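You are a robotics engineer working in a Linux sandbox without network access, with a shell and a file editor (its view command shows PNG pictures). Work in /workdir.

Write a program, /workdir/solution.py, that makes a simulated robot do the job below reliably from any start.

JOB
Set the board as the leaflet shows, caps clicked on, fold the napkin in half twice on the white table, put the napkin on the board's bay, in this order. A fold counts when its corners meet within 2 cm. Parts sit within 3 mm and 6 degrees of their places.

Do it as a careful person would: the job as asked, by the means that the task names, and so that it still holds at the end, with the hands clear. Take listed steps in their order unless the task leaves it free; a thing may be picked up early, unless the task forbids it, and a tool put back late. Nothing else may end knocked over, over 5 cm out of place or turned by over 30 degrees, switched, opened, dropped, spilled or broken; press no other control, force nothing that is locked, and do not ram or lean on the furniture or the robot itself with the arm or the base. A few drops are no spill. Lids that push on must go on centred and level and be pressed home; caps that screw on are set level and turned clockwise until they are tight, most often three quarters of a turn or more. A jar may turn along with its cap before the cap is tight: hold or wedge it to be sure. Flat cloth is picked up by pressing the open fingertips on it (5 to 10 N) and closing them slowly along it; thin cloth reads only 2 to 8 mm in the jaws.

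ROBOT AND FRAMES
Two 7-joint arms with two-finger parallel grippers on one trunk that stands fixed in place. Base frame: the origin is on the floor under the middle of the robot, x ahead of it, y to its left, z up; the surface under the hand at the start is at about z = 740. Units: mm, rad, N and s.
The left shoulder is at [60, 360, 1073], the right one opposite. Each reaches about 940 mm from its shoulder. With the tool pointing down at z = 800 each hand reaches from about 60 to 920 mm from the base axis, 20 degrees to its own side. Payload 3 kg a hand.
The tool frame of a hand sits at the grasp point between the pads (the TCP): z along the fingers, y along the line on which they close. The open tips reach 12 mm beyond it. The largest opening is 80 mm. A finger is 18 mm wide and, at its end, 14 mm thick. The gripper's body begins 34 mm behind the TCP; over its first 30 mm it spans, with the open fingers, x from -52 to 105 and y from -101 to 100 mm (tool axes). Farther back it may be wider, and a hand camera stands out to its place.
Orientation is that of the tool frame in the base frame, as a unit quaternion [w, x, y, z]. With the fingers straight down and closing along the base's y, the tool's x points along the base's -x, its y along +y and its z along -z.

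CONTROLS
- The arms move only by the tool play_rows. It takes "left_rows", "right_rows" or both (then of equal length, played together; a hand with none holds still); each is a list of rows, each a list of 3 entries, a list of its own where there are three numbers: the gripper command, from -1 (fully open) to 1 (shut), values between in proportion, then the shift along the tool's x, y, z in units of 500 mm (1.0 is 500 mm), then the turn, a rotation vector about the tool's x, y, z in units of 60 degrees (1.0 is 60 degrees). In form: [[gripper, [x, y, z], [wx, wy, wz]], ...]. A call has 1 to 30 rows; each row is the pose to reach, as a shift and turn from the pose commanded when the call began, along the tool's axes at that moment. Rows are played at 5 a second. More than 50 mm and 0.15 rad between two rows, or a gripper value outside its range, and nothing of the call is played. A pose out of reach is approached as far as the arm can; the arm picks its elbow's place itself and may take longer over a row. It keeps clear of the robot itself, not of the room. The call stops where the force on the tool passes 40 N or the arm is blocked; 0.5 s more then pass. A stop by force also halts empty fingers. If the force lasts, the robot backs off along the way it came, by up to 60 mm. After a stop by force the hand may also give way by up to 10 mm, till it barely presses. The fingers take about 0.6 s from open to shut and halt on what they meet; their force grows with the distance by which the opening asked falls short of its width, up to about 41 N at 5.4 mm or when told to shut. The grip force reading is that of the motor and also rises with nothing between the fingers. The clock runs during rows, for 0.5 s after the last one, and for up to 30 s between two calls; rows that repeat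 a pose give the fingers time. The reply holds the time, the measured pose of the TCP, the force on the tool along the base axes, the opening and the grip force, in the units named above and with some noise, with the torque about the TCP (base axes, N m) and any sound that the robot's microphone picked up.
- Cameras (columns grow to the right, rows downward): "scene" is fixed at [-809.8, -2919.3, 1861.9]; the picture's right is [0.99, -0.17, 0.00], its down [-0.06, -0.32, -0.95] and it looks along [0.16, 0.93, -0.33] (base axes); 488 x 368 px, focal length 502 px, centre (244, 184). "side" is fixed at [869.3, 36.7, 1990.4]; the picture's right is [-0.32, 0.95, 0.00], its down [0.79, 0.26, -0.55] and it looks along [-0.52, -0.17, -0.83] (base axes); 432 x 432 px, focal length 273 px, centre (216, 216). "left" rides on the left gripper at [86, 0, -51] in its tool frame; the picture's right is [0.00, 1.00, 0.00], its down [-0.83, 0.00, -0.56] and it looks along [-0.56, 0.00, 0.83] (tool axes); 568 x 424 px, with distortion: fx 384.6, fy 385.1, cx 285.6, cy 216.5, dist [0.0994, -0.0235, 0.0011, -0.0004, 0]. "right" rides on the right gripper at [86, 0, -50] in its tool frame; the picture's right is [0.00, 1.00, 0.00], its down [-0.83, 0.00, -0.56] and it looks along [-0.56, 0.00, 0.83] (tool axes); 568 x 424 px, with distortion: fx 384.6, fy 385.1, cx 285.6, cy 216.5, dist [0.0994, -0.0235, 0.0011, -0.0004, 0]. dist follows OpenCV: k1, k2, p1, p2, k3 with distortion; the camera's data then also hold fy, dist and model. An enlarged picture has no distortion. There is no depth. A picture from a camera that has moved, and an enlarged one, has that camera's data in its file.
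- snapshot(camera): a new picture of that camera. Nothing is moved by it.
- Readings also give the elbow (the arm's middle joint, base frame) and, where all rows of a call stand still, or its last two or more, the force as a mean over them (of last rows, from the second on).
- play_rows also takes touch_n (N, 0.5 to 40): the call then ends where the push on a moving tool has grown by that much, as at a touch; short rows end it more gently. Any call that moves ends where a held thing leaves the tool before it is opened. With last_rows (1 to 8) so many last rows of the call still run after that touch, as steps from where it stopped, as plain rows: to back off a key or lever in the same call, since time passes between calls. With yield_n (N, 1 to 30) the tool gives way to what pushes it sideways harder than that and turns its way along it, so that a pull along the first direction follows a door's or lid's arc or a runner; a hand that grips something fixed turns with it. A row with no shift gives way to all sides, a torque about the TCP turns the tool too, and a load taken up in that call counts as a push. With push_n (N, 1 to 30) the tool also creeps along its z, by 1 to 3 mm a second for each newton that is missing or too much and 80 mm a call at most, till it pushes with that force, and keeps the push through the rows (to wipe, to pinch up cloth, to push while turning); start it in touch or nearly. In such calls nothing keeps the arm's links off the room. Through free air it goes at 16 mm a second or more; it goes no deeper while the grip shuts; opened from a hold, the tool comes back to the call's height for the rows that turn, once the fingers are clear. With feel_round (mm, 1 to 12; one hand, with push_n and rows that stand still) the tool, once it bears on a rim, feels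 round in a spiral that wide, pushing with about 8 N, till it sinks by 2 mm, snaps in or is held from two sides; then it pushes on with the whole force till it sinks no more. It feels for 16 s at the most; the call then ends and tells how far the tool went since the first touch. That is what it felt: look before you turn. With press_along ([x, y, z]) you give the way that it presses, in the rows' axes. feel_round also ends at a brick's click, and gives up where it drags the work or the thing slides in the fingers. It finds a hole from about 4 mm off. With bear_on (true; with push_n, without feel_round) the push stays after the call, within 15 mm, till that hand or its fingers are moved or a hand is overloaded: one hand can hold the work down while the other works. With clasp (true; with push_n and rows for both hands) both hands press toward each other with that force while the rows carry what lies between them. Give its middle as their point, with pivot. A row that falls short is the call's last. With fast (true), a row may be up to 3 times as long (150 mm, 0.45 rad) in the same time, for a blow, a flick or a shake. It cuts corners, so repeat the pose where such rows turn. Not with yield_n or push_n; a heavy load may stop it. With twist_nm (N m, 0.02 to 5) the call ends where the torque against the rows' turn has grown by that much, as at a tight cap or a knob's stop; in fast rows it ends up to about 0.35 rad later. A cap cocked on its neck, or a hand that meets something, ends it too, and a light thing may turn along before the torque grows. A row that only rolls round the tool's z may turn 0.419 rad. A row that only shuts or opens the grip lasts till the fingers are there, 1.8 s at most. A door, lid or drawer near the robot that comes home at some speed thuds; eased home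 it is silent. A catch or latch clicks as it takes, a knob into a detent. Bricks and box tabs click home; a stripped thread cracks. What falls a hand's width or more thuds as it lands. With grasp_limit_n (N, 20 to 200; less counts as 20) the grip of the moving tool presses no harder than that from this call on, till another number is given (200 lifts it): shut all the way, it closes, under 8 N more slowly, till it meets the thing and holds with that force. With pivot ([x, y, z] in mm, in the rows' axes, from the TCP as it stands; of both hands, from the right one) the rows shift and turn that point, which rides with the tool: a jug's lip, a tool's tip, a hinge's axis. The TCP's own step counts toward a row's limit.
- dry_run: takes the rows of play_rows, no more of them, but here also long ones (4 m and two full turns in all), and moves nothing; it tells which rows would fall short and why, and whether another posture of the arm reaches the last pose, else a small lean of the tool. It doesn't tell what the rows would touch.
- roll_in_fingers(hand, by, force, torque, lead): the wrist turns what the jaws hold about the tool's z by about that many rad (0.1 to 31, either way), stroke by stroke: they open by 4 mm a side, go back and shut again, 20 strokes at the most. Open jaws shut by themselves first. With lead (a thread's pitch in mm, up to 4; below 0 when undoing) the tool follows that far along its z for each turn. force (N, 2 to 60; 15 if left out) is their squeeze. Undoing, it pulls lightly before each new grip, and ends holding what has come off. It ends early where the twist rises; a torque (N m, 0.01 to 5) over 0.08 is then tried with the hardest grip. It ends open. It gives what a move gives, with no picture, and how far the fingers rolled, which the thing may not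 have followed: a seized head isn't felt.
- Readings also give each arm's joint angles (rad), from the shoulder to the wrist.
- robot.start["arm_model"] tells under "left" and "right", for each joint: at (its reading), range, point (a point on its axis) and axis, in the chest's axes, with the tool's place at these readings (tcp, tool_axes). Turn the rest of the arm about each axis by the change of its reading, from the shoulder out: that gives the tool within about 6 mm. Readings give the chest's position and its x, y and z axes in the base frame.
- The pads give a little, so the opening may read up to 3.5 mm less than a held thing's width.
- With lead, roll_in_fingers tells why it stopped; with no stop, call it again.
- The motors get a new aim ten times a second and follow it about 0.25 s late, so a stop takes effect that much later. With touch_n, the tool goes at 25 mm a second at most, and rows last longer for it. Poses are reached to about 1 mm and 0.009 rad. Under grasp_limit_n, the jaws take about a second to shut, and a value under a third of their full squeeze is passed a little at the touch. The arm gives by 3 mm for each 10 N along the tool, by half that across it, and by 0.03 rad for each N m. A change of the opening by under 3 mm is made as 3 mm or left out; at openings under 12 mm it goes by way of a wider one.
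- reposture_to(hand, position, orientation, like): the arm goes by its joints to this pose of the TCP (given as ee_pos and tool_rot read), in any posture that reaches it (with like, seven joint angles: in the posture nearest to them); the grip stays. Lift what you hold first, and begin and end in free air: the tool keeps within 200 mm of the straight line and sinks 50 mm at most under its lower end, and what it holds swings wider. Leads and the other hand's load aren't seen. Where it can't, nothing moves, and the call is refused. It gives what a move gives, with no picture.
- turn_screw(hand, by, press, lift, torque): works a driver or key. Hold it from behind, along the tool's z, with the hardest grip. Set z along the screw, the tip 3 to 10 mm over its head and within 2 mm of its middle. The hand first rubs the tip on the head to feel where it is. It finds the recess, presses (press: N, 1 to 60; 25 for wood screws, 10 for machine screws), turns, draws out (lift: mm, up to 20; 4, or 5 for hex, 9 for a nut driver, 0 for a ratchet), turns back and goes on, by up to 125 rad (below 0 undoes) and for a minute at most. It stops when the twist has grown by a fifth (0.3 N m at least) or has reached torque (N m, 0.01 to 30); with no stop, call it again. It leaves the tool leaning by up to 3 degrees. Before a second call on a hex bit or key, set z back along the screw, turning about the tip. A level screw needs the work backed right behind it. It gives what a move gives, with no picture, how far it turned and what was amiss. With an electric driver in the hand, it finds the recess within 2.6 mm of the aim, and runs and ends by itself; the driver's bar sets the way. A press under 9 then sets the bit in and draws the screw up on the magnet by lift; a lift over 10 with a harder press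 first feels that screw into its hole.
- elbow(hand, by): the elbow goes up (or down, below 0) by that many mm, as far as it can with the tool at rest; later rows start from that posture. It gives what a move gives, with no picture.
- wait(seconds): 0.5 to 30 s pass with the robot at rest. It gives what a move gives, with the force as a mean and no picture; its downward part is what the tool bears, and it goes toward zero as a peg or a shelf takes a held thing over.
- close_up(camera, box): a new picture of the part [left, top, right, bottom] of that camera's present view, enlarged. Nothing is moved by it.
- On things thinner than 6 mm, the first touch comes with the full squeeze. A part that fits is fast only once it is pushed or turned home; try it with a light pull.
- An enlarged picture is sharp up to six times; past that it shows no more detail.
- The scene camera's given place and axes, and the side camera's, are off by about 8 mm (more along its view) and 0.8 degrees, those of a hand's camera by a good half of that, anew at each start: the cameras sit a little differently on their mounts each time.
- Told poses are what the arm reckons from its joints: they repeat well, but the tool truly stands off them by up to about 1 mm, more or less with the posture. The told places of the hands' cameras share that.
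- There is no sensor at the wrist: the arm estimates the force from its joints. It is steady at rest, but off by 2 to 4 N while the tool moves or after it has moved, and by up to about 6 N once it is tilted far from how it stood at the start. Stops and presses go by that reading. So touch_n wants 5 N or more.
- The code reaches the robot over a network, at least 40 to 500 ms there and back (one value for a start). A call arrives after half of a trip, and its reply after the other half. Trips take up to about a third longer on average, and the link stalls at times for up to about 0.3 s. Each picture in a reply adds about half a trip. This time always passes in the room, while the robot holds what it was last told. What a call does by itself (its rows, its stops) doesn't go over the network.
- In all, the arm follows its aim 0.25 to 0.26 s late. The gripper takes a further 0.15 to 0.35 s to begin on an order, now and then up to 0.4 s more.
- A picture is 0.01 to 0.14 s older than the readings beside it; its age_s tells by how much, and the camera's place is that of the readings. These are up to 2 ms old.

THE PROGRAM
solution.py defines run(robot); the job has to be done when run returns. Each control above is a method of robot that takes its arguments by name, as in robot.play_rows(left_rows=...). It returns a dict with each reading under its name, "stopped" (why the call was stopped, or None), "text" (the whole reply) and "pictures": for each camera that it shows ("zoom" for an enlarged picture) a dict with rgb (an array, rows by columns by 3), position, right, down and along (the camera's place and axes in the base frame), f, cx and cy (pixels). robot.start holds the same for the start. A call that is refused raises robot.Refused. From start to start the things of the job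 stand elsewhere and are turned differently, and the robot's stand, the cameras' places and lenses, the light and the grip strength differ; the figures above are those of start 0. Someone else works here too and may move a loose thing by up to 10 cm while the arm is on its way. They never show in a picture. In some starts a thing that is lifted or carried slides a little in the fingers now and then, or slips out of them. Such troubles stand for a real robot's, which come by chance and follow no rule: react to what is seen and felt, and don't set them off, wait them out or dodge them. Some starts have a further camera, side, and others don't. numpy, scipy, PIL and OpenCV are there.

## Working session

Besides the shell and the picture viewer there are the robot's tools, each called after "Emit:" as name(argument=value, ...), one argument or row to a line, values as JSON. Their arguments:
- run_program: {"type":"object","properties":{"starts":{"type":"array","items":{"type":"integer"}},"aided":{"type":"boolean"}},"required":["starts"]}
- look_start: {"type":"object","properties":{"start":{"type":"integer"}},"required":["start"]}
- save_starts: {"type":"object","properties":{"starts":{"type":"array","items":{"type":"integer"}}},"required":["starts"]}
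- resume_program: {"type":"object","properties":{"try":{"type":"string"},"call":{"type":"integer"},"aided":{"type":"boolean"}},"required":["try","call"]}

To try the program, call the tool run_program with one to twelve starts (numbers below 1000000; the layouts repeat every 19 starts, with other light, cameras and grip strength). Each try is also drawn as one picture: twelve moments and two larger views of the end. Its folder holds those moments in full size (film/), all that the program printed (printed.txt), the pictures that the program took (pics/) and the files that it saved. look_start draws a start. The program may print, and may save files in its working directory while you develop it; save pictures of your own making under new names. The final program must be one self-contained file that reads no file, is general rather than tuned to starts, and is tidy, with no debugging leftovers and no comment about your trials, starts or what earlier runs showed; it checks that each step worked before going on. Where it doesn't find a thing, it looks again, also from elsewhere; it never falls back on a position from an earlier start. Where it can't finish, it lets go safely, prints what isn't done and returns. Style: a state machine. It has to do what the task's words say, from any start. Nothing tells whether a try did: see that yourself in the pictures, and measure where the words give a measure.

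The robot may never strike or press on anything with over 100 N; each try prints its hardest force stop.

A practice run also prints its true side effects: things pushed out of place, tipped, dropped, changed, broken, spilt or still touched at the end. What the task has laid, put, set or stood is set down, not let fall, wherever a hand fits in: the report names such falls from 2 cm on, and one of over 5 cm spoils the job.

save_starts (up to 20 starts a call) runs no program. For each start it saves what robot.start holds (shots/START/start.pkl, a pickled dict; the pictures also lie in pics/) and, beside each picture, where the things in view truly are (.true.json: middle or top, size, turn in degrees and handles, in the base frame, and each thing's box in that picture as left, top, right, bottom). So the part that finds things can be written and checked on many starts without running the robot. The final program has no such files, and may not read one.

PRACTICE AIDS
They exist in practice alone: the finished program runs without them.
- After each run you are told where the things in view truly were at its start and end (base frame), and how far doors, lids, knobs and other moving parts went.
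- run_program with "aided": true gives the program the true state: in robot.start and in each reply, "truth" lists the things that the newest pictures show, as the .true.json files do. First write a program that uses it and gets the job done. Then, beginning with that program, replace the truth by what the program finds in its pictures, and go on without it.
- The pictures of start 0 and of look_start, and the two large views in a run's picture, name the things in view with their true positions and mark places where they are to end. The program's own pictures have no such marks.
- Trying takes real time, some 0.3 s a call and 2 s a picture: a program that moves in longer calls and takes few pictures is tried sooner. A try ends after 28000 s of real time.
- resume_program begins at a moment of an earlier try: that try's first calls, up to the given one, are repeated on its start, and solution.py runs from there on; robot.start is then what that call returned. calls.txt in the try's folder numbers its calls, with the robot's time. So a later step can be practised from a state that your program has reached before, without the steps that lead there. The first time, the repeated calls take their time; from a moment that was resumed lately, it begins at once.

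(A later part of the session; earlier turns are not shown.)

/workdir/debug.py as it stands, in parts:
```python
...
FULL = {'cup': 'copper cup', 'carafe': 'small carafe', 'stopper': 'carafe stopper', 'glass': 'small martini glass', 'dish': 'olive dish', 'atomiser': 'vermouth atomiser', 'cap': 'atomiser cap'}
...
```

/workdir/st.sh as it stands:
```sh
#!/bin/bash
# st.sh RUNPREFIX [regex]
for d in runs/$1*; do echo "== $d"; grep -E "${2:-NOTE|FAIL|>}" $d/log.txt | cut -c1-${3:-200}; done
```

Emit:
run_program(
  starts=[708,729,748,703,709,720,722,727,728,739,741,746],
  aided=true,
)

```text
start 708: the program ran to its end; ended at 528 s after 259 calls; force stops 0; side effects: none; picture: runs/039_start708/film.png
truly, at the start (base frame, mm): small martini glass middle [817.0, 171.0, 796.0], turned 115.0 degrees; copper cup middle [769.0, -1.0, 761.0], turned -139.0 degrees; olive dish middle [547.0, -333.0, 753.0], turned -118.0 degrees; vermouth atomiser middle [438.0, -355.0, 778.0], turned -178.0 degrees; small carafe middle [777.0, -99.0, 784.0], turned 155.0 degrees; carafe stopper middle [727.0, 289.0, 752.0], turned 71.0 degrees; atomiser cap middle [782.0, 162.0, 752.0], turned 30.0 degrees; napkin middle [517.0, 113.0, 740.0], its own corners [[362.0, 224.0, 741.0], [402.0, -32.0, 742.0], [662.0, 5.0, 741.0], [622.0, 262.0, 741.0]], 100% lying open; white table top [725.0, 410.0, 740.0], turned 90.0 degrees; board's bay top [500.0, -160.0, 753.0], turned -90.0 degrees; martini board middle [565.0, -160.0, 751.0], turned -90.0 degrees; lemon bitters bottle middle [575.0, -495.0, 792.0], turned 12.0 degrees; plum bitters bottle middle [657.0, -495.0, 792.0], turned 12.0 degrees; orange bitters bottle middle [740.0, -495.0, 792.0], turned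 0.0 degrees; small holder middle [717.0, 124.0, 746.0], turned -83.0 degrees; leaflet middle [937.0, -104.0, 873.0], turned -94.0 degrees
truly, at the end (base frame, mm): small martini glass middle [690.0, -96.0, 809.0], turned 93.0 degrees; copper cup middle [769.0, -1.0, 761.0], turned -139.0 degrees; olive dish middle [547.0, -333.0, 753.0], turned -118.0 degrees; vermouth atomiser middle [623.0, -233.0, 791.0], turned -166.0 degrees; small carafe middle [777.0, -99.0, 784.0], turned 155.0 degrees; carafe stopper middle [727.0, 289.0, 752.0], turned 71.0 degrees; atomiser cap middle [623.0, -233.0, 823.0], turned -80.0 degrees; napkin middle [517.0, 113.0, 740.0], its own corners [[362.0, 224.0, 741.0], [402.0, -32.0, 742.0], [662.0, 5.0, 741.0], [622.0, 262.0, 741.0]], 100% lying open; white table top [725.0, 410.0, 740.0], turned 90.0 degrees; board's bay top [500.0, -160.0, 753.0], turned -90.0 degrees; martini board middle [565.0, -160.0, 751.0], turned -90.0 degrees; plum bitters bottle middle [657.0, -495.0, 792.0], turned 12.0 degrees; lemon bitters bottle middle [575.0, -495.0, 792.0], turned 12.0 degrees; orange bitters bottle middle [740.0, -495.0, 792.0], turned 0.0 degrees; green t-shirt middle [554.0, 601.0, 753.0], its own corners (two of the hem, then the upper outer ends) [[748.0, 376.0, 742.0], [749.0, 797.0, 741.0], [429.0, 855.0, 752.0], [444.0, 368.0, 776.0]], the middle of its top edge [417.0, 612.0, 743.0], 45% lying open; leaflet middle [937.0, -104.0, 873.0], turned -94.0 degrees

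start 729: the program ran to its end; ended at 235 s after 117 calls; force stops 2, the hardest at 40 N; side effects: mb napkin is still touched; picture: runs/039_start729/film.png
truly, at the start (base frame, mm): small martini glass middle [716.0, 170.0, 796.0], turned 74.0 degrees; copper cup middle [680.0, 8.0, 761.0], turned 87.0 degrees; olive dish middle [425.0, -388.0, 753.0], turned -1.0 degrees; vermouth atomiser middle [556.0, -375.0, 778.0], turned 139.0 degrees; small carafe middle [633.0, -383.0, 784.0], turned -142.0 degrees; carafe stopper middle [531.0, 210.0, 752.0], turned 172.0 degrees; atomiser cap middle [588.0, 165.0, 750.0], turned -163.0 degrees; napkin middle [406.0, 65.0, 740.0], its own corners [[285.0, 212.0, 741.0], [259.0, -47.0, 742.0], [520.0, -76.0, 741.0], [546.0, 182.0, 741.0]], 100% lying open; white table top [625.0, 360.0, 740.0], turned 90.0 degrees; board's bay top [400.0, -210.0, 753.0], turned -90.0 degrees; small holder middle [603.0, 88.0, 746.0], turned -77.0 degrees; martini board middle [465.0, -210.0, 751.0], turned -90.0 degrees; lemon bitters bottle middle [475.0, -545.0, 792.0], turned 12.0 degrees; plum bitters bottle middle [557.0, -545.0, 792.0], turned 12.0 degrees; orange bitters bottle middle [640.0, -545.0, 792.0], turned 0.0 degrees; leaflet middle [841.0, -189.0, 873.0], turned -93.0 degrees
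truly, at the end (base frame, mm): small martini glass middle [716.0, 170.0, 796.0], turned 74.0 degrees; copper cup middle [680.0, 8.0, 761.0], turned 87.0 degrees; olive dish middle [425.0, -388.0, 753.0], turned -1.0 degrees; vermouth atomiser middle [556.0, -375.0, 778.0], turned 139.0 degrees; small carafe middle [633.0, -383.0, 784.0], turned -142.0 degrees; napkin middle [473.0, 96.0, 743.0], its own corners [[527.0, 210.0, 741.0], [523.0, -36.0, 741.0], [542.0, -21.0, 741.0], [519.0, 230.0, 741.0]], 50% lying open; white table top [625.0, 360.0, 740.0], turned 90.0 degrees; board's bay top [400.0, -210.0, 753.0], turned -90.0 degrees; small holder middle [603.0, 88.0, 746.0], turned -77.0 degrees; lemon bitters bottle middle [475.0, -545.0, 792.0], turned 12.0 degrees; orange dasher middle [414.0, -570.0, 772.0], turned 90.0 degrees; green dasher middle [414.0, -620.0, 772.0], turned 90.0 degrees; blue dust cap middle [362.0, -570.0, 757.0], turned 90.0 degrees; purple dasher middle [414.0, -670.0, 772.0], turned 90.0 degrees; red dust cap middle [362.0, -620.0, 757.0], turned 90.0 degrees; plum bitters bottle middle [557.0, -545.0, 792.0], turned 12.0 degrees
pinch_end: the fingers did not take both layers cleanly
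pinch_end: the fingers did not take both layers cleanly
pinch_end: the fingers did not take both layers cleanly
pinch_end: the fingers did not take both layers cleanly

start 748: the program ran to its end; ended at 363 s after 163 calls; force stops 0; side effects: none; picture: runs/039_start748/film.png
truly, at the start (base frame, mm): small martini glass middle [716.0, 170.0, 796.0], turned 74.0 degrees; copper cup middle [680.0, 8.0, 761.0], turned 87.0 degrees; olive dish middle [425.0, -388.0, 753.0], turned -1.0 degrees; vermouth atomiser middle [556.0, -375.0, 778.0], turned 139.0 degrees; small carafe middle [633.0, -383.0, 784.0], turned -142.0 degrees; carafe stopper middle [531.0, 210.0, 752.0], turned 172.0 degrees; atomiser cap middle [588.0, 165.0, 750.0], turned -163.0 degrees; napkin middle [406.0, 65.0, 740.0], its own corners [[285.0, 212.0, 741.0], [259.0, -47.0, 742.0], [520.0, -76.0, 741.0], [546.0, 182.0, 741.0]], 100% lying open; white table top [625.0, 360.0, 740.0], turned 90.0 degrees; board's bay top [400.0, -210.0, 753.0], turned -90.0 degrees; martini board middle [465.0, -210.0, 751.0], turned -90.0 degrees; plum bitters bottle middle [557.0, -545.0, 792.0], turned 12.0 degrees; orange bitters bottle middle [640.0, -545.0, 792.0], turned 0.0 degrees; lemon bitters bottle middle [475.0, -545.0, 792.0], turned 12.0 degrees; small holder middle [603.0, 88.0, 746.0], turned -77.0 degrees; leaflet middle [841.0, -189.0, 873.0], turned -93.0 degrees
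truly, at the end (base frame, mm): small martini glass middle [716.0, 170.0, 796.0], turned 74.0 degrees; copper cup middle [680.0, 8.0, 761.0], turned 87.0 degrees; olive dish middle [425.0, -388.0, 753.0], turned -1.0 degrees; vermouth atomiser middle [556.0, -375.0, 778.0], turned 139.0 degrees; small carafe middle [633.0, -383.0, 784.0], turned -142.0 degrees; atomiser cap middle [588.0, 165.0, 750.0], turned -163.0 degrees; napkin middle [393.0, -228.0, 759.0], its own corners [[377.0, -144.0, 774.0], [368.0, -167.0, 754.0], [367.0, -159.0, 755.0], [380.0, -135.0, 754.0]], 27% lying open; white table top [625.0, 360.0, 740.0], turned 90.0 degrees; board's bay top [400.0, -210.0, 753.0], turned -90.0 degrees; martini board middle [465.0, -210.0, 751.0], turned -90.0 degrees; lemon bitters bottle middle [475.0, -545.0, 792.0], turned 12.0 degrees; orange dasher middle [414.0, -570.0, 772.0], turned 90.0 degrees; green dasher middle [414.0, -620.0, 772.0], turned 90.0 degrees; blue dust cap middle [362.0, -570.0, 757.0], turned 90.0 degrees; purple dasher middle [414.0, -670.0, 772.0], turned 90.0 degrees; red dust cap middle [362.0, -620.0, 757.0], turned 90.0 degrees
pinch_end: the fingers did not take both layers cleanly
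pinch_end: the fingers did not take both layers cleanly
pinch_end: the fingers did not take both layers cleanly

start 703: the program ran to its end; ended at 267 s after 111 calls; force stops 0; side effects: mb napkin is still touched; picture: runs/039_start703/film.png
truly, at the start (base frame, mm): small martini glass middle [675.0, 222.0, 796.0], turned 63.0 degrees; copper cup middle [652.0, -3.0, 761.0], turned 176.0 degrees; olive dish middle [451.0, -311.0, 753.0], turned 174.0 degrees; vermouth atomiser middle [384.0, -330.0, 778.0], turned -99.0 degrees; small carafe middle [777.0, -339.0, 784.0], turned -33.0 degrees; carafe stopper middle [765.0, 179.0, 752.0], turned 30.0 degrees; atomiser cap middle [721.0, -190.0, 752.0], turned -12.0 degrees; napkin middle [478.0, 105.0, 740.0], its own corners [[345.0, 241.0, 741.0], [341.0, -19.0, 742.0], [604.0, -26.0, 741.0], [608.0, 234.0, 741.0]], 100% lying open; white table top [675.0, 410.0, 740.0], turned 90.0 degrees; board's bay top [450.0, -160.0, 753.0], turned -90.0 degrees; martini board middle [515.0, -160.0, 751.0], turned -90.0 degrees; lemon bitters bottle middle [525.0, -495.0, 792.0], turned 12.0 degrees; small holder middle [660.0, 104.0, 746.0], turned -90.0 degrees; plum bitters bottle middle [607.0, -495.0, 792.0], turned 12.0 degrees; orange bitters bottle middle [690.0, -495.0, 792.0], turned 0.0 degrees; purple dasher middle [464.0, -620.0, 772.0], turned 90.0 degrees
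truly, at the end (base frame, mm): small martini glass middle [675.0, 222.0, 796.0], turned 63.0 degrees; copper cup middle [652.0, -3.0, 761.0], turned 176.0 degrees; olive dish middle [451.0, -311.0, 753.0], turned 174.0 degrees; vermouth atomiser middle [384.0, -330.0, 778.0], turned -99.0 degrees; small carafe middle [777.0, -339.0, 784.0], turned -33.0 degrees; napkin middle [462.0, 106.0, 740.0], its own corners [[337.0, 249.0, 741.0], [319.0, -9.0, 742.0], [578.0, -29.0, 741.0], [597.0, 227.0, 741.0]], 100% lying open; white table top [675.0, 410.0, 740.0], turned 90.0 degrees; board's bay top [450.0, -160.0, 753.0], turned -90.0 degrees; martini board middle [515.0, -160.0, 751.0], turned -90.0 degrees; green t-shirt middle [504.0, 601.0, 753.0], its own corners (two of the hem, then the upper outer ends) [[698.0, 376.0, 742.0], [699.0, 796.0, 741.0], [379.0, 855.0, 752.0], [394.0, 368.0, 776.0]], the middle of its top edge [367.0, 612.0, 743.0], 45% lying open
pinch_middle: the fingers did not take one clean pleat
pinch_middle: the fingers did not take one clean pleat
pinch_middle: the fingers did not take one clean pleat
pinch_middle: the fingers did not take one clean pleat

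start 709: the program ran to its end; ended at 228 s after 122 calls; force stops 0; side effects: none; picture: runs/039_start709/film.png
truly, at the start (base frame, mm): small martini glass middle [814.0, 234.0, 796.0], turned 113.0 degrees; copper cup middle [731.0, -46.0, 761.0], turned 79.0 degrees; olive dish middle [473.0, -387.0, 753.0], turned 62.0 degrees; vermouth atomiser middle [561.0, -405.0, 778.0], turned 94.0 degrees; small carafe middle [714.0, -374.0, 784.0], turned -126.0 degrees; carafe stopper middle [737.0, 184.0, 752.0], turned 158.0 degrees; atomiser cap middle [798.0, 13.0, 752.0], turned -44.0 degrees; napkin middle [521.0, 96.0, 740.0], its own corners [[396.0, 239.0, 741.0], [377.0, -20.0, 742.0], [639.0, -42.0, 741.0], [658.0, 217.0, 741.0]], 100% lying open; white table top [725.0, 360.0, 740.0], turned 90.0 degrees; board's bay top [500.0, -210.0, 753.0], turned -90.0 degrees; small holder middle [710.0, 54.0, 746.0], turned -90.0 degrees; martini board middle [565.0, -210.0, 751.0], turned -90.0 degrees; plum bitters bottle middle [657.0, -545.0, 792.0], turned 12.0 degrees; lemon bitters bottle middle [575.0, -545.0, 792.0], turned 12.0 degrees; orange bitters bottle middle [740.0, -545.0, 792.0], turned 0.0 degrees; leaflet middle [946.0, -193.0, 873.0], turned -94.0 degrees
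truly, at the end (base frame, mm): small martini glass middle [814.0, 234.0, 796.0], turned 113.0 degrees; copper cup middle [731.0, -46.0, 761.0], turned 79.0 degrees; olive dish middle [473.0, -387.0, 753.0], turned 62.0 degrees; vermouth atomiser middle [561.0, -405.0, 778.0], turned 94.0 degrees; small carafe middle [714.0, -374.0, 784.0], turned -126.0 degrees; napkin middle [486.0, -219.0, 757.0], its own corners [[456.0, -142.0, 757.0], [460.0, -131.0, 754.0], [461.0, -138.0, 755.0], [463.0, -141.0, 756.0]], 27% lying open; white table top [725.0, 360.0, 740.0], turned 90.0 degrees; board's bay top [500.0, -210.0, 753.0], turned -90.0 degrees; martini board middle [565.0, -210.0, 751.0], turned -90.0 degrees; blue dust cap middle [462.0, -570.0, 757.0], turned 90.0 degrees; red dust cap middle [462.0, -620.0, 757.0], turned 90.0 degrees; orange dasher middle [514.0, -570.0, 772.0], turned 90.0 degrees; green dasher middle [514.0, -620.0, 772.0], turned 90.0 degrees; yellow dust cap middle [462.0, -670.0, 757.0], turned 90.0 degrees; lemon bitters bottle middle [575.0, -545.0, 792.0], turned 12.0 degrees; purple dasher middle [514.0, -670.0, 772.0], turned 90.0 degrees

start 720: the program ran to its end; ended at 250 s after 116 calls; force stops 0; side effects: none; picture: runs/039_start720/film.png
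truly, at the start (base frame, mm): small martini glass middle [758.0, 90.0, 796.0], turned 47.0 degrees; copper cup middle [646.0, 294.0, 761.0], turned 114.0 degrees; olive dish middle [359.0, -368.0, 753.0], turned 112.0 degrees; vermouth atomiser middle [708.0, -418.0, 778.0], turned 26.0 degrees; small carafe middle [433.0, -362.0, 784.0], turned 0.0 degrees; carafe stopper middle [641.0, 171.0, 752.0], turned 93.0 degrees; atomiser cap middle [642.0, 218.0, 752.0], turned 118.0 degrees; napkin middle [461.0, 66.0, 740.0], its own corners [[313.0, 186.0, 741.0], [340.0, -73.0, 742.0], [601.0, -49.0, 741.0], [575.0, 209.0, 741.0]], 100% lying open; white table top [675.0, 360.0, 740.0], turned 90.0 degrees; board's bay top [450.0, -210.0, 753.0], turned -90.0 degrees; martini board middle [515.0, -210.0, 751.0], turned -90.0 degrees; small holder middle [660.0, 54.0, 746.0], turned -90.0 degrees; lemon bitters bottle middle [525.0, -545.0, 792.0], turned 12.0 degrees; plum bitters bottle middle [607.0, -545.0, 792.0], turned 12.0 degrees; orange bitters bottle middle [690.0, -545.0, 792.0], turned 0.0 degrees; green t-shirt middle [504.0, 551.0, 753.0], its own corners (two of the hem, then the upper outer ends) [[698.0, 326.0, 742.0], [699.0, 746.0, 741.0], [379.0, 805.0, 752.0], [394.0, 318.0, 776.0]], the middle of its top edge [367.0, 562.0, 743.0], 45% lying open
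truly, at the end (base frame, mm): small martini glass middle [758.0, 90.0, 796.0], turned 47.0 degrees; copper cup middle [646.0, 294.0, 761.0], turned 114.0 degrees; olive dish middle [359.0, -368.0, 753.0], turned 112.0 degrees; vermouth atomiser middle [708.0, -418.0, 778.0], turned 26.0 degrees; small carafe middle [433.0, -361.0, 784.0], turned -1.0 degrees; napkin middle [424.0, -215.0, 757.0], its own corners [[382.0, -137.0, 761.0], [382.0, -142.0, 754.0], [383.0, -147.0, 755.0], [389.0, -134.0, 754.0]], 26% lying open; white table top [675.0, 360.0, 740.0], turned 90.0 degrees; board's bay top [450.0, -210.0, 753.0], turned -90.0 degrees; martini board middle [515.0, -210.0, 751.0], turned -90.0 degrees; orange dasher middle [464.0, -570.0, 772.0], turned 90.0 degrees; green dasher middle [464.0, -620.0, 772.0], turned 90.0 degrees; blue dust cap middle [412.0, -570.0, 757.0], turned 90.0 degrees; lemon bitters bottle middle [525.0, -545.0, 792.0], turned 12.0 degrees; red dust cap middle [412.0, -620.0, 757.0], turned 90.0 degrees; purple dasher middle [464.0, -670.0, 772.0], turned 90.0 degrees; yellow dust cap middle [412.0, -670.0, 757.0], turned 90.0 degrees

start 722: the program ran to its end; ended at 266 s after 134 calls; force stops 0; side effects: none; picture: runs/039_start722/film.png
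truly, at the start (base frame, mm): small martini glass middle [675.0, 222.0, 796.0], turned 63.0 degrees; copper cup middle [652.0, -3.0, 761.0], turned 176.0 degrees; olive dish middle [451.0, -311.0, 753.0], turned 174.0 degrees; vermouth atomiser middle [384.0, -330.0, 778.0], turned -99.0 degrees; small carafe middle [777.0, -339.0, 784.0], turned -33.0 degrees; carafe stopper middle [765.0, 179.0, 752.0], turned 30.0 degrees; atomiser cap middle [721.0, -190.0, 752.0], turned -12.0 degrees; napkin middle [478.0, 105.0, 740.0], its own corners [[345.0, 241.0, 741.0], [341.0, -19.0, 742.0], [604.0, -26.0, 741.0], [608.0, 234.0, 741.0]], 100% lying open; white table top [675.0, 410.0, 740.0], turned 90.0 degrees; board's bay top [450.0, -160.0, 753.0], turned -90.0 degrees; plum bitters bottle middle [607.0, -495.0, 792.0], turned 12.0 degrees; orange bitters bottle middle [690.0, -495.0, 792.0], turned 0.0 degrees; lemon bitters bottle middle [525.0, -495.0, 792.0], turned 12.0 degrees; small holder middle [660.0, 104.0, 746.0], turned -90.0 degrees; martini board middle [515.0, -160.0, 751.0], turned -90.0 degrees; leaflet middle [927.0, -136.0, 873.0], turned -91.0 degrees
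truly, at the end (base frame, mm): small martini glass middle [675.0, 222.0, 796.0], turned 63.0 degrees; copper cup middle [652.0, -3.0, 761.0], turned 176.0 degrees; olive dish middle [451.0, -311.0, 753.0], turned 174.0 degrees; vermouth atomiser middle [384.0, -330.0, 778.0], turned -99.0 degrees; small carafe middle [777.0, -339.0, 784.0], turned -33.0 degrees; napkin middle [441.0, -147.0, 759.0], its own corners [[450.0, -74.0, 763.0], [437.0, -60.0, 765.0], [443.0, -65.0, 762.0], [459.0, -68.0, 758.0]], 26% lying open; white table top [675.0, 410.0, 740.0], turned 90.0 degrees; board's bay top [450.0, -160.0, 753.0], turned -90.0 degrees; martini board middle [515.0, -160.0, 751.0], turned -90.0 degrees; green dasher middle [464.0, -570.0, 772.0], turned 90.0 degrees; purple dasher middle [464.0, -620.0, 772.0], turned 90.0 degrees; red dust cap middle [412.0, -570.0, 757.0], turned 90.0 degrees; orange dasher middle [464.0, -520.0, 772.0], turned 90.0 degrees; yellow dust cap middle [412.0, -620.0, 757.0], turned 90.0 degrees; blue dust cap middle [412.0, -520.0, 757.0], turned 90.0 degrees; lemon bitters bottle middle [525.0, -495.0, 792.0], turned 12.0 degrees
pinch_middle: the fingers did not take one clean pleat

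start 727: the program ran to its end; ended at 219 s after 119 calls; force stops 0; side effects: none; picture: runs/039_start727/film.png
truly, at the start (base frame, mm): small martini glass middle [817.0, 171.0, 796.0], turned 115.0 degrees; copper cup middle [769.0, -1.0, 761.0], turned -139.0 degrees; olive dish middle [547.0, -333.0, 753.0], turned -118.0 degrees; vermouth atomiser middle [438.0, -355.0, 778.0], turned -178.0 degrees; small carafe middle [777.0, -99.0, 784.0], turned 155.0 degrees; carafe stopper middle [727.0, 289.0, 752.0], turned 71.0 degrees; atomiser cap middle [782.0, 162.0, 752.0], turned 30.0 degrees; napkin middle [517.0, 113.0, 740.0], its own corners [[362.0, 224.0, 741.0], [402.0, -32.0, 742.0], [662.0, 5.0, 741.0], [622.0, 262.0, 741.0]], 100% lying open; white table top [725.0, 410.0, 740.0], turned 90.0 degrees; board's bay top [500.0, -160.0, 753.0], turned -90.0 degrees; martini board middle [565.0, -160.0, 751.0], turned -90.0 degrees; small holder middle [717.0, 124.0, 746.0], turned -83.0 degrees; lemon bitters bottle middle [575.0, -495.0, 792.0], turned 12.0 degrees; plum bitters bottle middle [657.0, -495.0, 792.0], turned 12.0 degrees
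truly, at the end (base frame, mm): small martini glass middle [817.0, 171.0, 796.0], turned 115.0 degrees; copper cup middle [769.0, -1.0, 761.0], turned -139.0 degrees; olive dish middle [547.0, -333.0, 753.0], turned -118.0 degrees; vermouth atomiser middle [438.0, -355.0, 778.0], turned -178.0 degrees; small carafe middle [777.0, -99.0, 784.0], turned 155.0 degrees; napkin middle [498.0, -155.0, 756.0], its own corners [[502.0, -70.0, 758.0], [507.0, -66.0, 754.0], [508.0, -71.0, 755.0], [514.0, -72.0, 755.0]], 28% lying open; white table top [725.0, 410.0, 740.0], turned 90.0 degrees; board's bay top [500.0, -160.0, 753.0], turned -90.0 degrees; martini board middle [565.0, -160.0, 751.0], turned -90.0 degrees; red dust cap middle [462.0, -570.0, 757.0], turned 90.0 degrees; yellow dust cap middle [462.0, -620.0, 757.0], turned 90.0 degrees; green dasher middle [514.0, -570.0, 772.0], turned 90.0 degrees; blue dust cap middle [462.0, -520.0, 757.0], turned 90.0 degrees; purple dasher middle [514.0, -620.0, 772.0], turned 90.0 degrees; orange dasher middle [514.0, -520.0, 772.0], turned 90.0 degrees; purple dust cap middle [462.0, -670.0, 757.0], turned 90.0 degrees

start 728: the program ran to its end; ended at 266 s after 122 calls; force stops 0; side effects: none; picture: runs/039_start728/film.png
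truly, at the start (base frame, mm): small martini glass middle [814.0, 234.0, 796.0], turned 113.0 degrees; copper cup middle [731.0, -46.0, 761.0], turned 79.0 degrees; olive dish middle [473.0, -387.0, 753.0], turned 62.0 degrees; vermouth atomiser middle [561.0, -405.0, 778.0], turned 94.0 degrees; small carafe middle [714.0, -374.0, 784.0], turned -126.0 degrees; carafe stopper middle [737.0, 184.0, 752.0], turned 158.0 degrees; atomiser cap middle [798.0, 13.0, 752.0], turned -44.0 degrees; napkin middle [521.0, 96.0, 740.0], its own corners [[396.0, 239.0, 741.0], [377.0, -20.0, 742.0], [639.0, -42.0, 741.0], [658.0, 217.0, 741.0]], 100% lying open; white table top [725.0, 360.0, 740.0], turned 90.0 degrees; board's bay top [500.0, -210.0, 753.0], turned -90.0 degrees; martini board middle [565.0, -210.0, 751.0], turned -90.0 degrees; small holder middle [710.0, 54.0, 746.0], turned -90.0 degrees; lemon bitters bottle middle [575.0, -545.0, 792.0], turned 12.0 degrees; plum bitters bottle middle [657.0, -545.0, 792.0], turned 12.0 degrees; orange bitters bottle middle [740.0, -545.0, 792.0], turned 0.0 degrees; leaflet middle [946.0, -193.0, 873.0], turned -94.0 degrees
truly, at the end (base frame, mm): small martini glass middle [814.0, 234.0, 796.0], turned 113.0 degrees; copper cup middle [731.0, -46.0, 761.0], turned 79.0 degrees; olive dish middle [473.0, -387.0, 753.0], turned 62.0 degrees; vermouth atomiser middle [561.0, -405.0, 778.0], turned 94.0 degrees; small carafe middle [714.0, -374.0, 784.0], turned -126.0 degrees; napkin middle [492.0, -201.0, 757.0], its own corners [[489.0, -117.0, 762.0], [489.0, -113.0, 757.0], [493.0, -116.0, 757.0], [502.0, -116.0, 757.0]], 27% lying open; white table top [725.0, 360.0, 740.0], turned 90.0 degrees; board's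 bay top [500.0, -210.0, 753.0], turned -90.0 degrees; martini board middle [565.0, -210.0, 751.0], turned -90.0 degrees; blue dust cap middle [462.0, -570.0, 757.0], turned 90.0 degrees; red dust cap middle [462.0, -620.0, 757.0], turned 90.0 degrees; orange dasher middle [514.0, -570.0, 772.0], turned 90.0 degrees; green dasher middle [514.0, -620.0, 772.0], turned 90.0 degrees; yellow dust cap middle [462.0, -670.0, 757.0], turned 90.0 degrees; lemon bitters bottle middle [575.0, -545.0, 792.0], turned 12.0 degrees; purple dasher middle [514.0, -670.0, 772.0], turned 90.0 degrees

start 739: the program ran to its end; ended at 229 s after 122 calls; force stops 0; side effects: none; picture: runs/039_start739/film.png
truly, at the start (base frame, mm): small martini glass middle [758.0, 89.0, 796.0], turned 47.0 degrees; copper cup middle [646.0, 294.0, 761.0], turned 114.0 degrees; olive dish middle [359.0, -368.0, 753.0], turned 112.0 degrees; vermouth atomiser middle [708.0, -419.0, 778.0], turned 26.0 degrees; small carafe middle [433.0, -362.0, 784.0], turned 0.0 degrees; carafe stopper middle [641.0, 171.0, 752.0], turned 93.0 degrees; atomiser cap middle [642.0, 218.0, 752.0], turned 118.0 degrees; napkin middle [462.0, 66.0, 740.0], its own corners [[313.0, 185.0, 741.0], [340.0, -73.0, 742.0], [601.0, -50.0, 741.0], [575.0, 209.0, 741.0]], 100% lying open; white table top [675.0, 360.0, 740.0], turned 90.0 degrees; board's bay top [450.0, -210.0, 753.0], turned -90.0 degrees; martini board middle [515.0, -210.0, 751.0], turned -90.0 degrees; small holder middle [660.0, 54.0, 746.0], turned -90.0 degrees; lemon bitters bottle middle [525.0, -545.0, 792.0], turned 12.0 degrees; plum bitters bottle middle [607.0, -545.0, 792.0], turned 12.0 degrees; orange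 bitters bottle middle [690.0, -545.0, 792.0], turned 0.0 degrees; leaflet middle [904.0, -194.0, 873.0], turned -91.0 degrees
truly, at the end (base frame, mm): small martini glass middle [758.0, 89.0, 796.0], turned 47.0 degrees; copper cup middle [646.0, 294.0, 761.0], turned 114.0 degrees; olive dish middle [359.0, -368.0, 753.0], turned 112.0 degrees; vermouth atomiser middle [708.0, -419.0, 778.0], turned 26.0 degrees; small carafe middle [433.0, -363.0, 784.0], turned 0.0 degrees; napkin middle [448.0, -221.0, 757.0], its own corners [[432.0, -140.0, 759.0], [440.0, -135.0, 754.0], [444.0, -135.0, 755.0], [438.0, -139.0, 756.0]], 27% lying open; board's bay top [450.0, -210.0, 753.0], turned -90.0 degrees; martini board middle [515.0, -210.0, 751.0], turned -90.0 degrees; orange dasher middle [464.0, -570.0, 772.0], turned 90.0 degrees; green dasher middle [464.0, -620.0, 772.0], turned 90.0 degrees; lemon bitters bottle middle [525.0, -545.0, 792.0], turned 12.0 degrees; blue dust cap middle [412.0, -570.0, 757.0], turned 90.0 degrees; red dust cap middle [412.0, -620.0, 757.0], turned 90.0 degrees; purple dasher middle [464.0, -670.0, 772.0], turned 90.0 degrees; yellow dust cap middle [412.0, -670.0, 757.0], turned 90.0 degrees; red dasher middle [464.0, -720.0, 772.0], turned 90.0 degrees

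start 741: the program ran to its end; ended at 271 s after 116 calls; force stops 0; side effects: none; picture: runs/039_start741/film.png
truly, at the start (base frame, mm): small martini glass middle [675.0, 222.0, 796.0], turned 63.0 degrees; copper cup middle [652.0, -3.0, 761.0], turned 176.0 degrees; olive dish middle [451.0, -311.0, 753.0], turned 174.0 degrees; vermouth atomiser middle [384.0, -330.0, 778.0], turned -99.0 degrees; small carafe middle [777.0, -339.0, 784.0], turned -33.0 degrees; carafe stopper middle [765.0, 179.0, 752.0], turned 30.0 degrees; atomiser cap middle [721.0, -190.0, 752.0], turned -12.0 degrees; napkin middle [478.0, 105.0, 740.0], its own corners [[345.0, 241.0, 741.0], [341.0, -19.0, 742.0], [604.0, -26.0, 741.0], [608.0, 234.0, 741.0]], 100% lying open; white table top [675.0, 410.0, 740.0], turned 90.0 degrees; board's bay top [450.0, -160.0, 753.0], turned -90.0 degrees; small holder middle [660.0, 104.0, 746.0], turned -90.0 degrees; lemon bitters bottle middle [525.0, -495.0, 792.0], turned 12.0 degrees; martini board middle [515.0, -160.0, 751.0], turned -90.0 degrees; orange dasher middle [464.0, -520.0, 772.0], turned 90.0 degrees; plum bitters bottle middle [607.0, -495.0, 792.0], turned 12.0 degrees; blue dust cap middle [412.0, -520.0, 757.0], turned 90.0 degrees
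truly, at the end (base frame, mm): small martini glass middle [675.0, 222.0, 796.0], turned 63.0 degrees; copper cup middle [652.0, -3.0, 761.0], turned 176.0 degrees; olive dish middle [451.0, -311.0, 753.0], turned 174.0 degrees; vermouth atomiser middle [384.0, -330.0, 778.0], turned -99.0 degrees; small carafe middle [777.0, -339.0, 784.0], turned -33.0 degrees; napkin middle [457.0, -174.0, 762.0], its own corners [[432.0, -100.0, 769.0], [452.0, -89.0, 754.0], [450.0, -100.0, 755.0], [475.0, -98.0, 754.0]], 25% lying open; white table top [675.0, 410.0, 740.0], turned 90.0 degrees; board's bay top [450.0, -160.0, 753.0], turned -90.0 degrees; martini board middle [515.0, -160.0, 751.0], turned -90.0 degrees; green dasher middle [464.0, -570.0, 772.0], turned 90.0 degrees; purple dasher middle [464.0, -620.0, 772.0], turned 90.0 degrees; red dust cap middle [412.0, -570.0, 757.0], turned 90.0 degrees; orange dasher middle [464.0, -520.0, 772.0], turned 90.0 degrees; yellow dust cap middle [412.0, -620.0, 757.0], turned 90.0 degrees; blue dust cap middle [412.0, -520.0, 757.0], turned 90.0 degrees; lemon bitters bottle middle [525.0, -495.0, 792.0], turned 12.0 degrees

start 746: the program ran to its end; ended at 255 s after 122 calls; force stops 0; side effects: none; picture: runs/039_start746/film.png
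truly, at the start (base frame, mm): small martini glass middle [817.0, 171.0, 796.0], turned 115.0 degrees; copper cup middle [769.0, -1.0, 761.0], turned -139.0 degrees; olive dish middle [547.0, -333.0, 753.0], turned -118.0 degrees; vermouth atomiser middle [438.0, -355.0, 778.0], turned -178.0 degrees; small carafe middle [777.0, -99.0, 784.0], turned 155.0 degrees; carafe stopper middle [727.0, 289.0, 752.0], turned 71.0 degrees; atomiser cap middle [782.0, 162.0, 752.0], turned 30.0 degrees; napkin middle [517.0, 113.0, 740.0], its own corners [[362.0, 224.0, 741.0], [402.0, -32.0, 742.0], [662.0, 5.0, 741.0], [622.0, 262.0, 741.0]], 100% lying open; white table top [725.0, 410.0, 740.0], turned 90.0 degrees; board's bay top [500.0, -160.0, 753.0], turned -90.0 degrees; martini board middle [565.0, -160.0, 751.0], turned -90.0 degrees; small holder middle [717.0, 124.0, 746.0], turned -83.0 degrees; lemon bitters bottle middle [575.0, -495.0, 792.0], turned 12.0 degrees; plum bitters bottle middle [657.0, -495.0, 792.0], turned 12.0 degrees; green t-shirt middle [554.0, 601.0, 753.0], its own corners (two of the hem, then the upper outer ends) [[748.0, 376.0, 742.0], [749.0, 797.0, 741.0], [429.0, 855.0, 752.0], [444.0, 368.0, 776.0]], the middle of its top edge [417.0, 612.0, 743.0], 45% lying open; orange bitters bottle middle [740.0, -495.0, 792.0], turned 0.0 degrees
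truly, at the end (base frame, mm): small martini glass middle [817.0, 171.0, 796.0], turned 115.0 degrees; copper cup middle [769.0, -1.0, 761.0], turned -139.0 degrees; olive dish middle [547.0, -333.0, 753.0], turned -118.0 degrees; vermouth atomiser middle [438.0, -355.0, 778.0], turned -178.0 degrees; small carafe middle [777.0, -99.0, 784.0], turned 155.0 degrees; napkin middle [515.0, -154.0, 757.0], its own corners [[526.0, -68.0, 757.0], [527.0, -64.0, 754.0], [525.0, -73.0, 755.0], [532.0, -69.0, 754.0]], 27% lying open; white table top [725.0, 410.0, 740.0], turned 90.0 degrees; board's bay top [500.0, -160.0, 753.0], turned -90.0 degrees; martini board middle [565.0, -160.0, 751.0], turned -90.0 degrees; red dust cap middle [462.0, -570.0, 757.0], turned 90.0 degrees; yellow dust cap middle [462.0, -620.0, 757.0], turned 90.0 degrees; green dasher middle [514.0, -570.0, 772.0], turned 90.0 degrees; blue dust cap middle [462.0, -520.0, 757.0], turned 90.0 degrees; purple dasher middle [514.0, -620.0, 772.0], turned 90.0 degrees; orange dasher middle [514.0, -520.0, 772.0], turned 90.0 degrees; purple dust cap middle [462.0, -670.0, 757.0], turned 90.0 degrees
```

```bash
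cd /workdir; python cs.py 039 -v | cut -c1-420; ./st.sh 039_start708 "NOTE (examine|cap|set_down)|FAIL|>" 150
```

```text
703 L0 {} X([3.6,2.3],) X([4.0,2.5],) X([4.0,2.5],) X([4.2,2.3],)
708 L5 {mode=glassatomisercap} 
709 L6 {} w=[2.2,2.0] firs:3 w=5.3 seco:8[-8,-1 -2,-1 -3,-3] turn:4[1,-3 2,-1 4,0] w=3.6 pinc:4[0,-1 1,-1 4,0] lift:7[-3,-3 3,0 2,-1] half:9[-4,-5 2,2 0,-3] over:11[-5,-5 0,5 1,-3] down:13[-5,-5 -1,8 1,-4] drag:12[-5,-4 -1,7 2,-3]
720 L17 {ins=36} w=[2.3,2.3] firs:2 w=5.3 seco:11[0,-6 -2,0 -2,-11] turn:11[2,5 1,-1 8,7] w=4.2 pinc:12[2,8 1,-1 8,9] lift:13[1,9 2,1 6,12] half:13[0,10 1,2 5,12] over:13[2,9 0,2 7,12] down:14[0,10 -1,5 6,13] drag:14[-1,10 -1,5 6,13]
722 L0 {sw=-25,skew=-10} X([4.0,2.5],) w=[2.2,2.5] firs:7 w=6.1 seco:10[-3,1 -7,0 -8,-6] turn:13[-2,-2 4,-6 8,-3] w=6.8 pinc:15[-5,1 5,-6 7,-1] lift:14[-7,-6 4,-5 6,-1] half:15[2,-13 0,2 13,-7] over:20[5,-12 -2,7 14,-6] down:23[4,-12 -6,5 14,-5] drag:24[7,-9 -6,5 16,-3]
727 L5 {sw=-25,skew=-10} w=[2.4,2.4] firs:5 w=5.4 seco:8[2,5 -4,0 -2,-2] turn:9[-6,-1 3,-3 3,-1] !L w=4.2 pinc:14[-11,2 2,-3 2,1] lift:12[-10,-1 2,-3 2,-1] half:14[-10,-3 2,0 4,-2] over:13[-9,-2 0,4 4,-2] down:16[-11,-4 -1,6 5,-2] drag:12[-6,1 -1,5 6,-1]
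728 L6 {sw=-25,skew=-10} w=[2.4,2.4] firs:3 w=6.0 seco:8[0,0 -2,0 -3,-5] turn:10[-2,0 1,-2 6,0] w=5.2 pinc:15[-7,1 1,-1 5,1] lift:15[-9,-1 1,-2 5,0] half:14[-8,-5 1,-1 6,-1] over:15[-8,-5 -1,2 7,-2] down:17[-8,-8 -3,4 7,-3] drag:13[-4,-1 -4,3 9,0]
729 L7 {} !F !F w=[2.4,2.1] firs:28 !L X(4.1,) reco:23 !L X(4.5,) reco:25 X(4.3,) reco:25 !L X(3.5,)
739 L17 {hang=1} w=[2.0,2.0] firs:5 w=5.5 seco:12[-11,5 -4,0 -5,-1] turn:9[1,-9 3,-3 3,-3] w=3.8 pinc:9[0,-9 3,-4 3,-3] lift:44[-16,26 -5,-11 -9,18] hung:43[-16,24 -6,-11 -10,16] down:17[-14,-9 -4,1 -7,-5] drag:13[-12,-5 -4,0 -6,-4]
741 L0 {hang=1} w=[2.9,2.4] firs:3 w=5.4 seco:8[-4,-2 -2,0 -5,-7] turn:8[2,0 1,-1 8,2] w=3.8 pinc:11[1,0 2,-1 8,2] lift:45[-17,12 -5,-2 26,2] hung:45[-16,13 -5,-3 27,5] down:45[-17,-9 1,12 24,0] drag:45[-18,0 2,11 25,2]
746 L5 {ins=36} w=[3.2,2.5] firs:3 w=5.5 seco:9[-2,-4 -2,0 -2,-9] turn:8[2,2 2,-2 7,4] w=4.6 pinc:9[0,3 1,-2 6,5] lift:9[1,3 1,-1 7,4] half:8[2,5 0,2 7,5] over:9[1,5 1,6 8,4] down:10[-1,4 2,10 7,4] drag:9[1,5 2,9 7,4]
748 L7 {hang=1} w=[2.1,2.4] firs:29 X(4.5,) reco:27 X(9.0,) reco:25 X(9.0,) reco:25 w=6.3 seco:90[-46,75 -5,2 -17,88] turn:97[-46,-86 0,-4 -63,-61] w=4.5 pinc:96[-41,-87 0,-4 -54,-67] lift:44[12,31 -1,-11 13,10] hung:41[7,32 1,-9 11,10] down:31[12,7 1,-8 12,21] drag:34[10,15 1,-8 13,24]
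== runs/039_start708
NOTE set_down glass [0.52, -0.47, -0.14]
NOTE set_down atomiser [-0.08, -0.25, -0.22]
NOTE examine cap 0.66 [782.52, 162.56, 752.0] [0.0, 0.0, 1.0] 0.58 [782.6, 162.41, 752.0] [-0.0, -0.0, -1.0] 0.36 [785.07, 162.67, 750.4] [-0.86, 0.52
NOTE cap left [782.5 162.6 759.  -15.3  14. ] [ 623.3 -232.4  830.   -46.4   14. ] True 23
NOTE cap left [783.  162.6 757.2 -15.3  25. ] [ 497.3 -162.3  771.6 -134.6  -50. ] False 144
NOTE set_down cap [-0.06, 0.0, -1.77]
NOTE examine cap 0.4 [496.01, -157.28, 763.4] [-0.69, -0.73, 0.0] 0.37 [495.61, -157.5, 763.4] [0.7, 0.72, 0.0] 0.29 [491.8, -154.34, 763.4] [-0.5, -0
NOTE cap left [ 491.2 -162.4  770.1 -133.3  -50. ] [ 490.  -157.3  773.5    0.1   34.7] False 61
NOTE cap right [ 500.5 -153.3  770.1   45.5  -50. ] [ 489.5 -157.8  773.5   -5.2   34.7] False 56
NOTE cap left [ 491.  -161.8  770.1 -134.4  -50. ] [ 489.8 -156.8  773.5    0.1   34.7] False 62
NOTE cap right [ 500.3 -153.4  770.1   45.2  -50. ] [ 489.3 -157.8  773.5   -5.1   34.7] False 56
NOTE cap left [ 490.7 -161.8  770.1 -134.7  -50. ] [ 489.6 -156.8  773.5    0.1   34.7] False 62
NOTE cap right [ 500.6 -153.3  770.1   45.3  -50. ] [ 489.6 -157.7  773.5   -5.2   34.7] False 56
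NOTE set_down cap [-0.36, 0.45, -3.36]
NOTE examine cap 0.44 [495.89, -158.63, 765.0] [0.0, 0.0, 1.0] 0.4 [495.94, -158.7, 765.0] [-0.0, -0.0, -1.0] 0.27 [497.63, -157.1, 763.4] [-0.84, -0.
NOTE cap right [ 495.9 -158.6  772.    24.8    0. ] [ 623.3 -232.4  830.    12.8    0. ] True 14
NOTE set_down cap [0.42, 0.14, 0.97]
     > heard: snap
```

```bash
cd /workdir
grep -E "SHOT.*(approach|examine)" runs/039_start708/log.txt | cut -c1-90 | tail -16; cat cp.py
```

```text
  SHOT 30 right approach [438.0, -355.0, 778.0] tilt 0
  SHOT 34 left examine [782.0, 162.0, 752.0] tilt 180
  SHOT 35 left examine [782.0, 162.0, 752.0] tilt 180
  SHOT 36 left approach [782.0, 162.0, 752.0] tilt 180
  SHOT 37 left approach [782.0, 162.0, 752.0] tilt 180
  SHOT 40 left examine [495.0, -158.0, 763.0] tilt 88
  SHOT 41 left examine [495.0, -158.0, 763.0] tilt 88
  SHOT 42 left approach [495.0, -158.0, 763.0] tilt 88
  SHOT 43 right approach [495.0, -158.0, 763.0] tilt 88
  SHOT 44 left approach [495.0, -158.0, 763.0] tilt 88
  SHOT 45 right approach [495.0, -158.0, 763.0] tilt 88
  SHOT 46 left approach [495.0, -158.0, 763.0] tilt 88
  SHOT 47 right approach [495.0, -158.0, 763.0] tilt 88
  SHOT 50 left examine [495.0, -159.0, 765.0] tilt 0
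  SHOT 51 left examine [495.0, -159.0, 765.0] tilt 0
  SHOT 52 right approach [495.0, -159.0, 765.0] tilt 0
# crops round a true part: python cp.py name half_mm RUN:n ...
from sn import *
ims=[]
for a in sys.argv[3:]:
    r,n=a.split(':'); o=snap(r,int(n)); v=view_of(o)
    t=[t for t in o['truth'] if sys.argv[1] in t['name']]
    if not t: continue
    m=np.array(t[0]['centre']); h=int(float(sys.argv[2])*v.scale(m)); p=np.int32(v.project(m))
    im=cv2.copyMakeBorder(np.uint8(v.rgb),h,h,h,h,0)[p[1]:p[1]+2*h,p[0]:p[0]+2*h]
    ims.append(label(cv2.resize(im,(240,240),interpolation=cv2.INTER_CUBIC),a[-6:]+' %d'%t[0].get('tilt',0)))
sheet(ims,min(6,len(ims)))
```

```bash
cd /workdir; python cp.py 'atomiser cap' 26 $(for n in 36 37 40 41 42 43 44 45 46 47 48 52; do echo 039_start708:$n; done); grep -E "NOTE approach cap" runs/039_start708/log.txt | cut -c1-80
```

```text
NOTE approach cap [0.49, 0.0, 0.0] 0.58
NOTE approach cap [-0.94, 0.0, 0.0] 0.45
NOTE approach cap [-0.28, -1.21, -0.02] 0.45
NOTE approach cap [0.36, 1.53, 0.0] 0.32
NOTE approach cap [-0.47, -1.65, -0.02] 0.45
NOTE approach cap [0.26, 1.57, 0.03] 0.31
NOTE approach cap [0.04, -1.48, -0.02] 0.46
NOTE approach cap [0.04, 1.91, 0.01] 0.31
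NOTE approach cap [-0.27, 0.27, 0.0] 0.35
```

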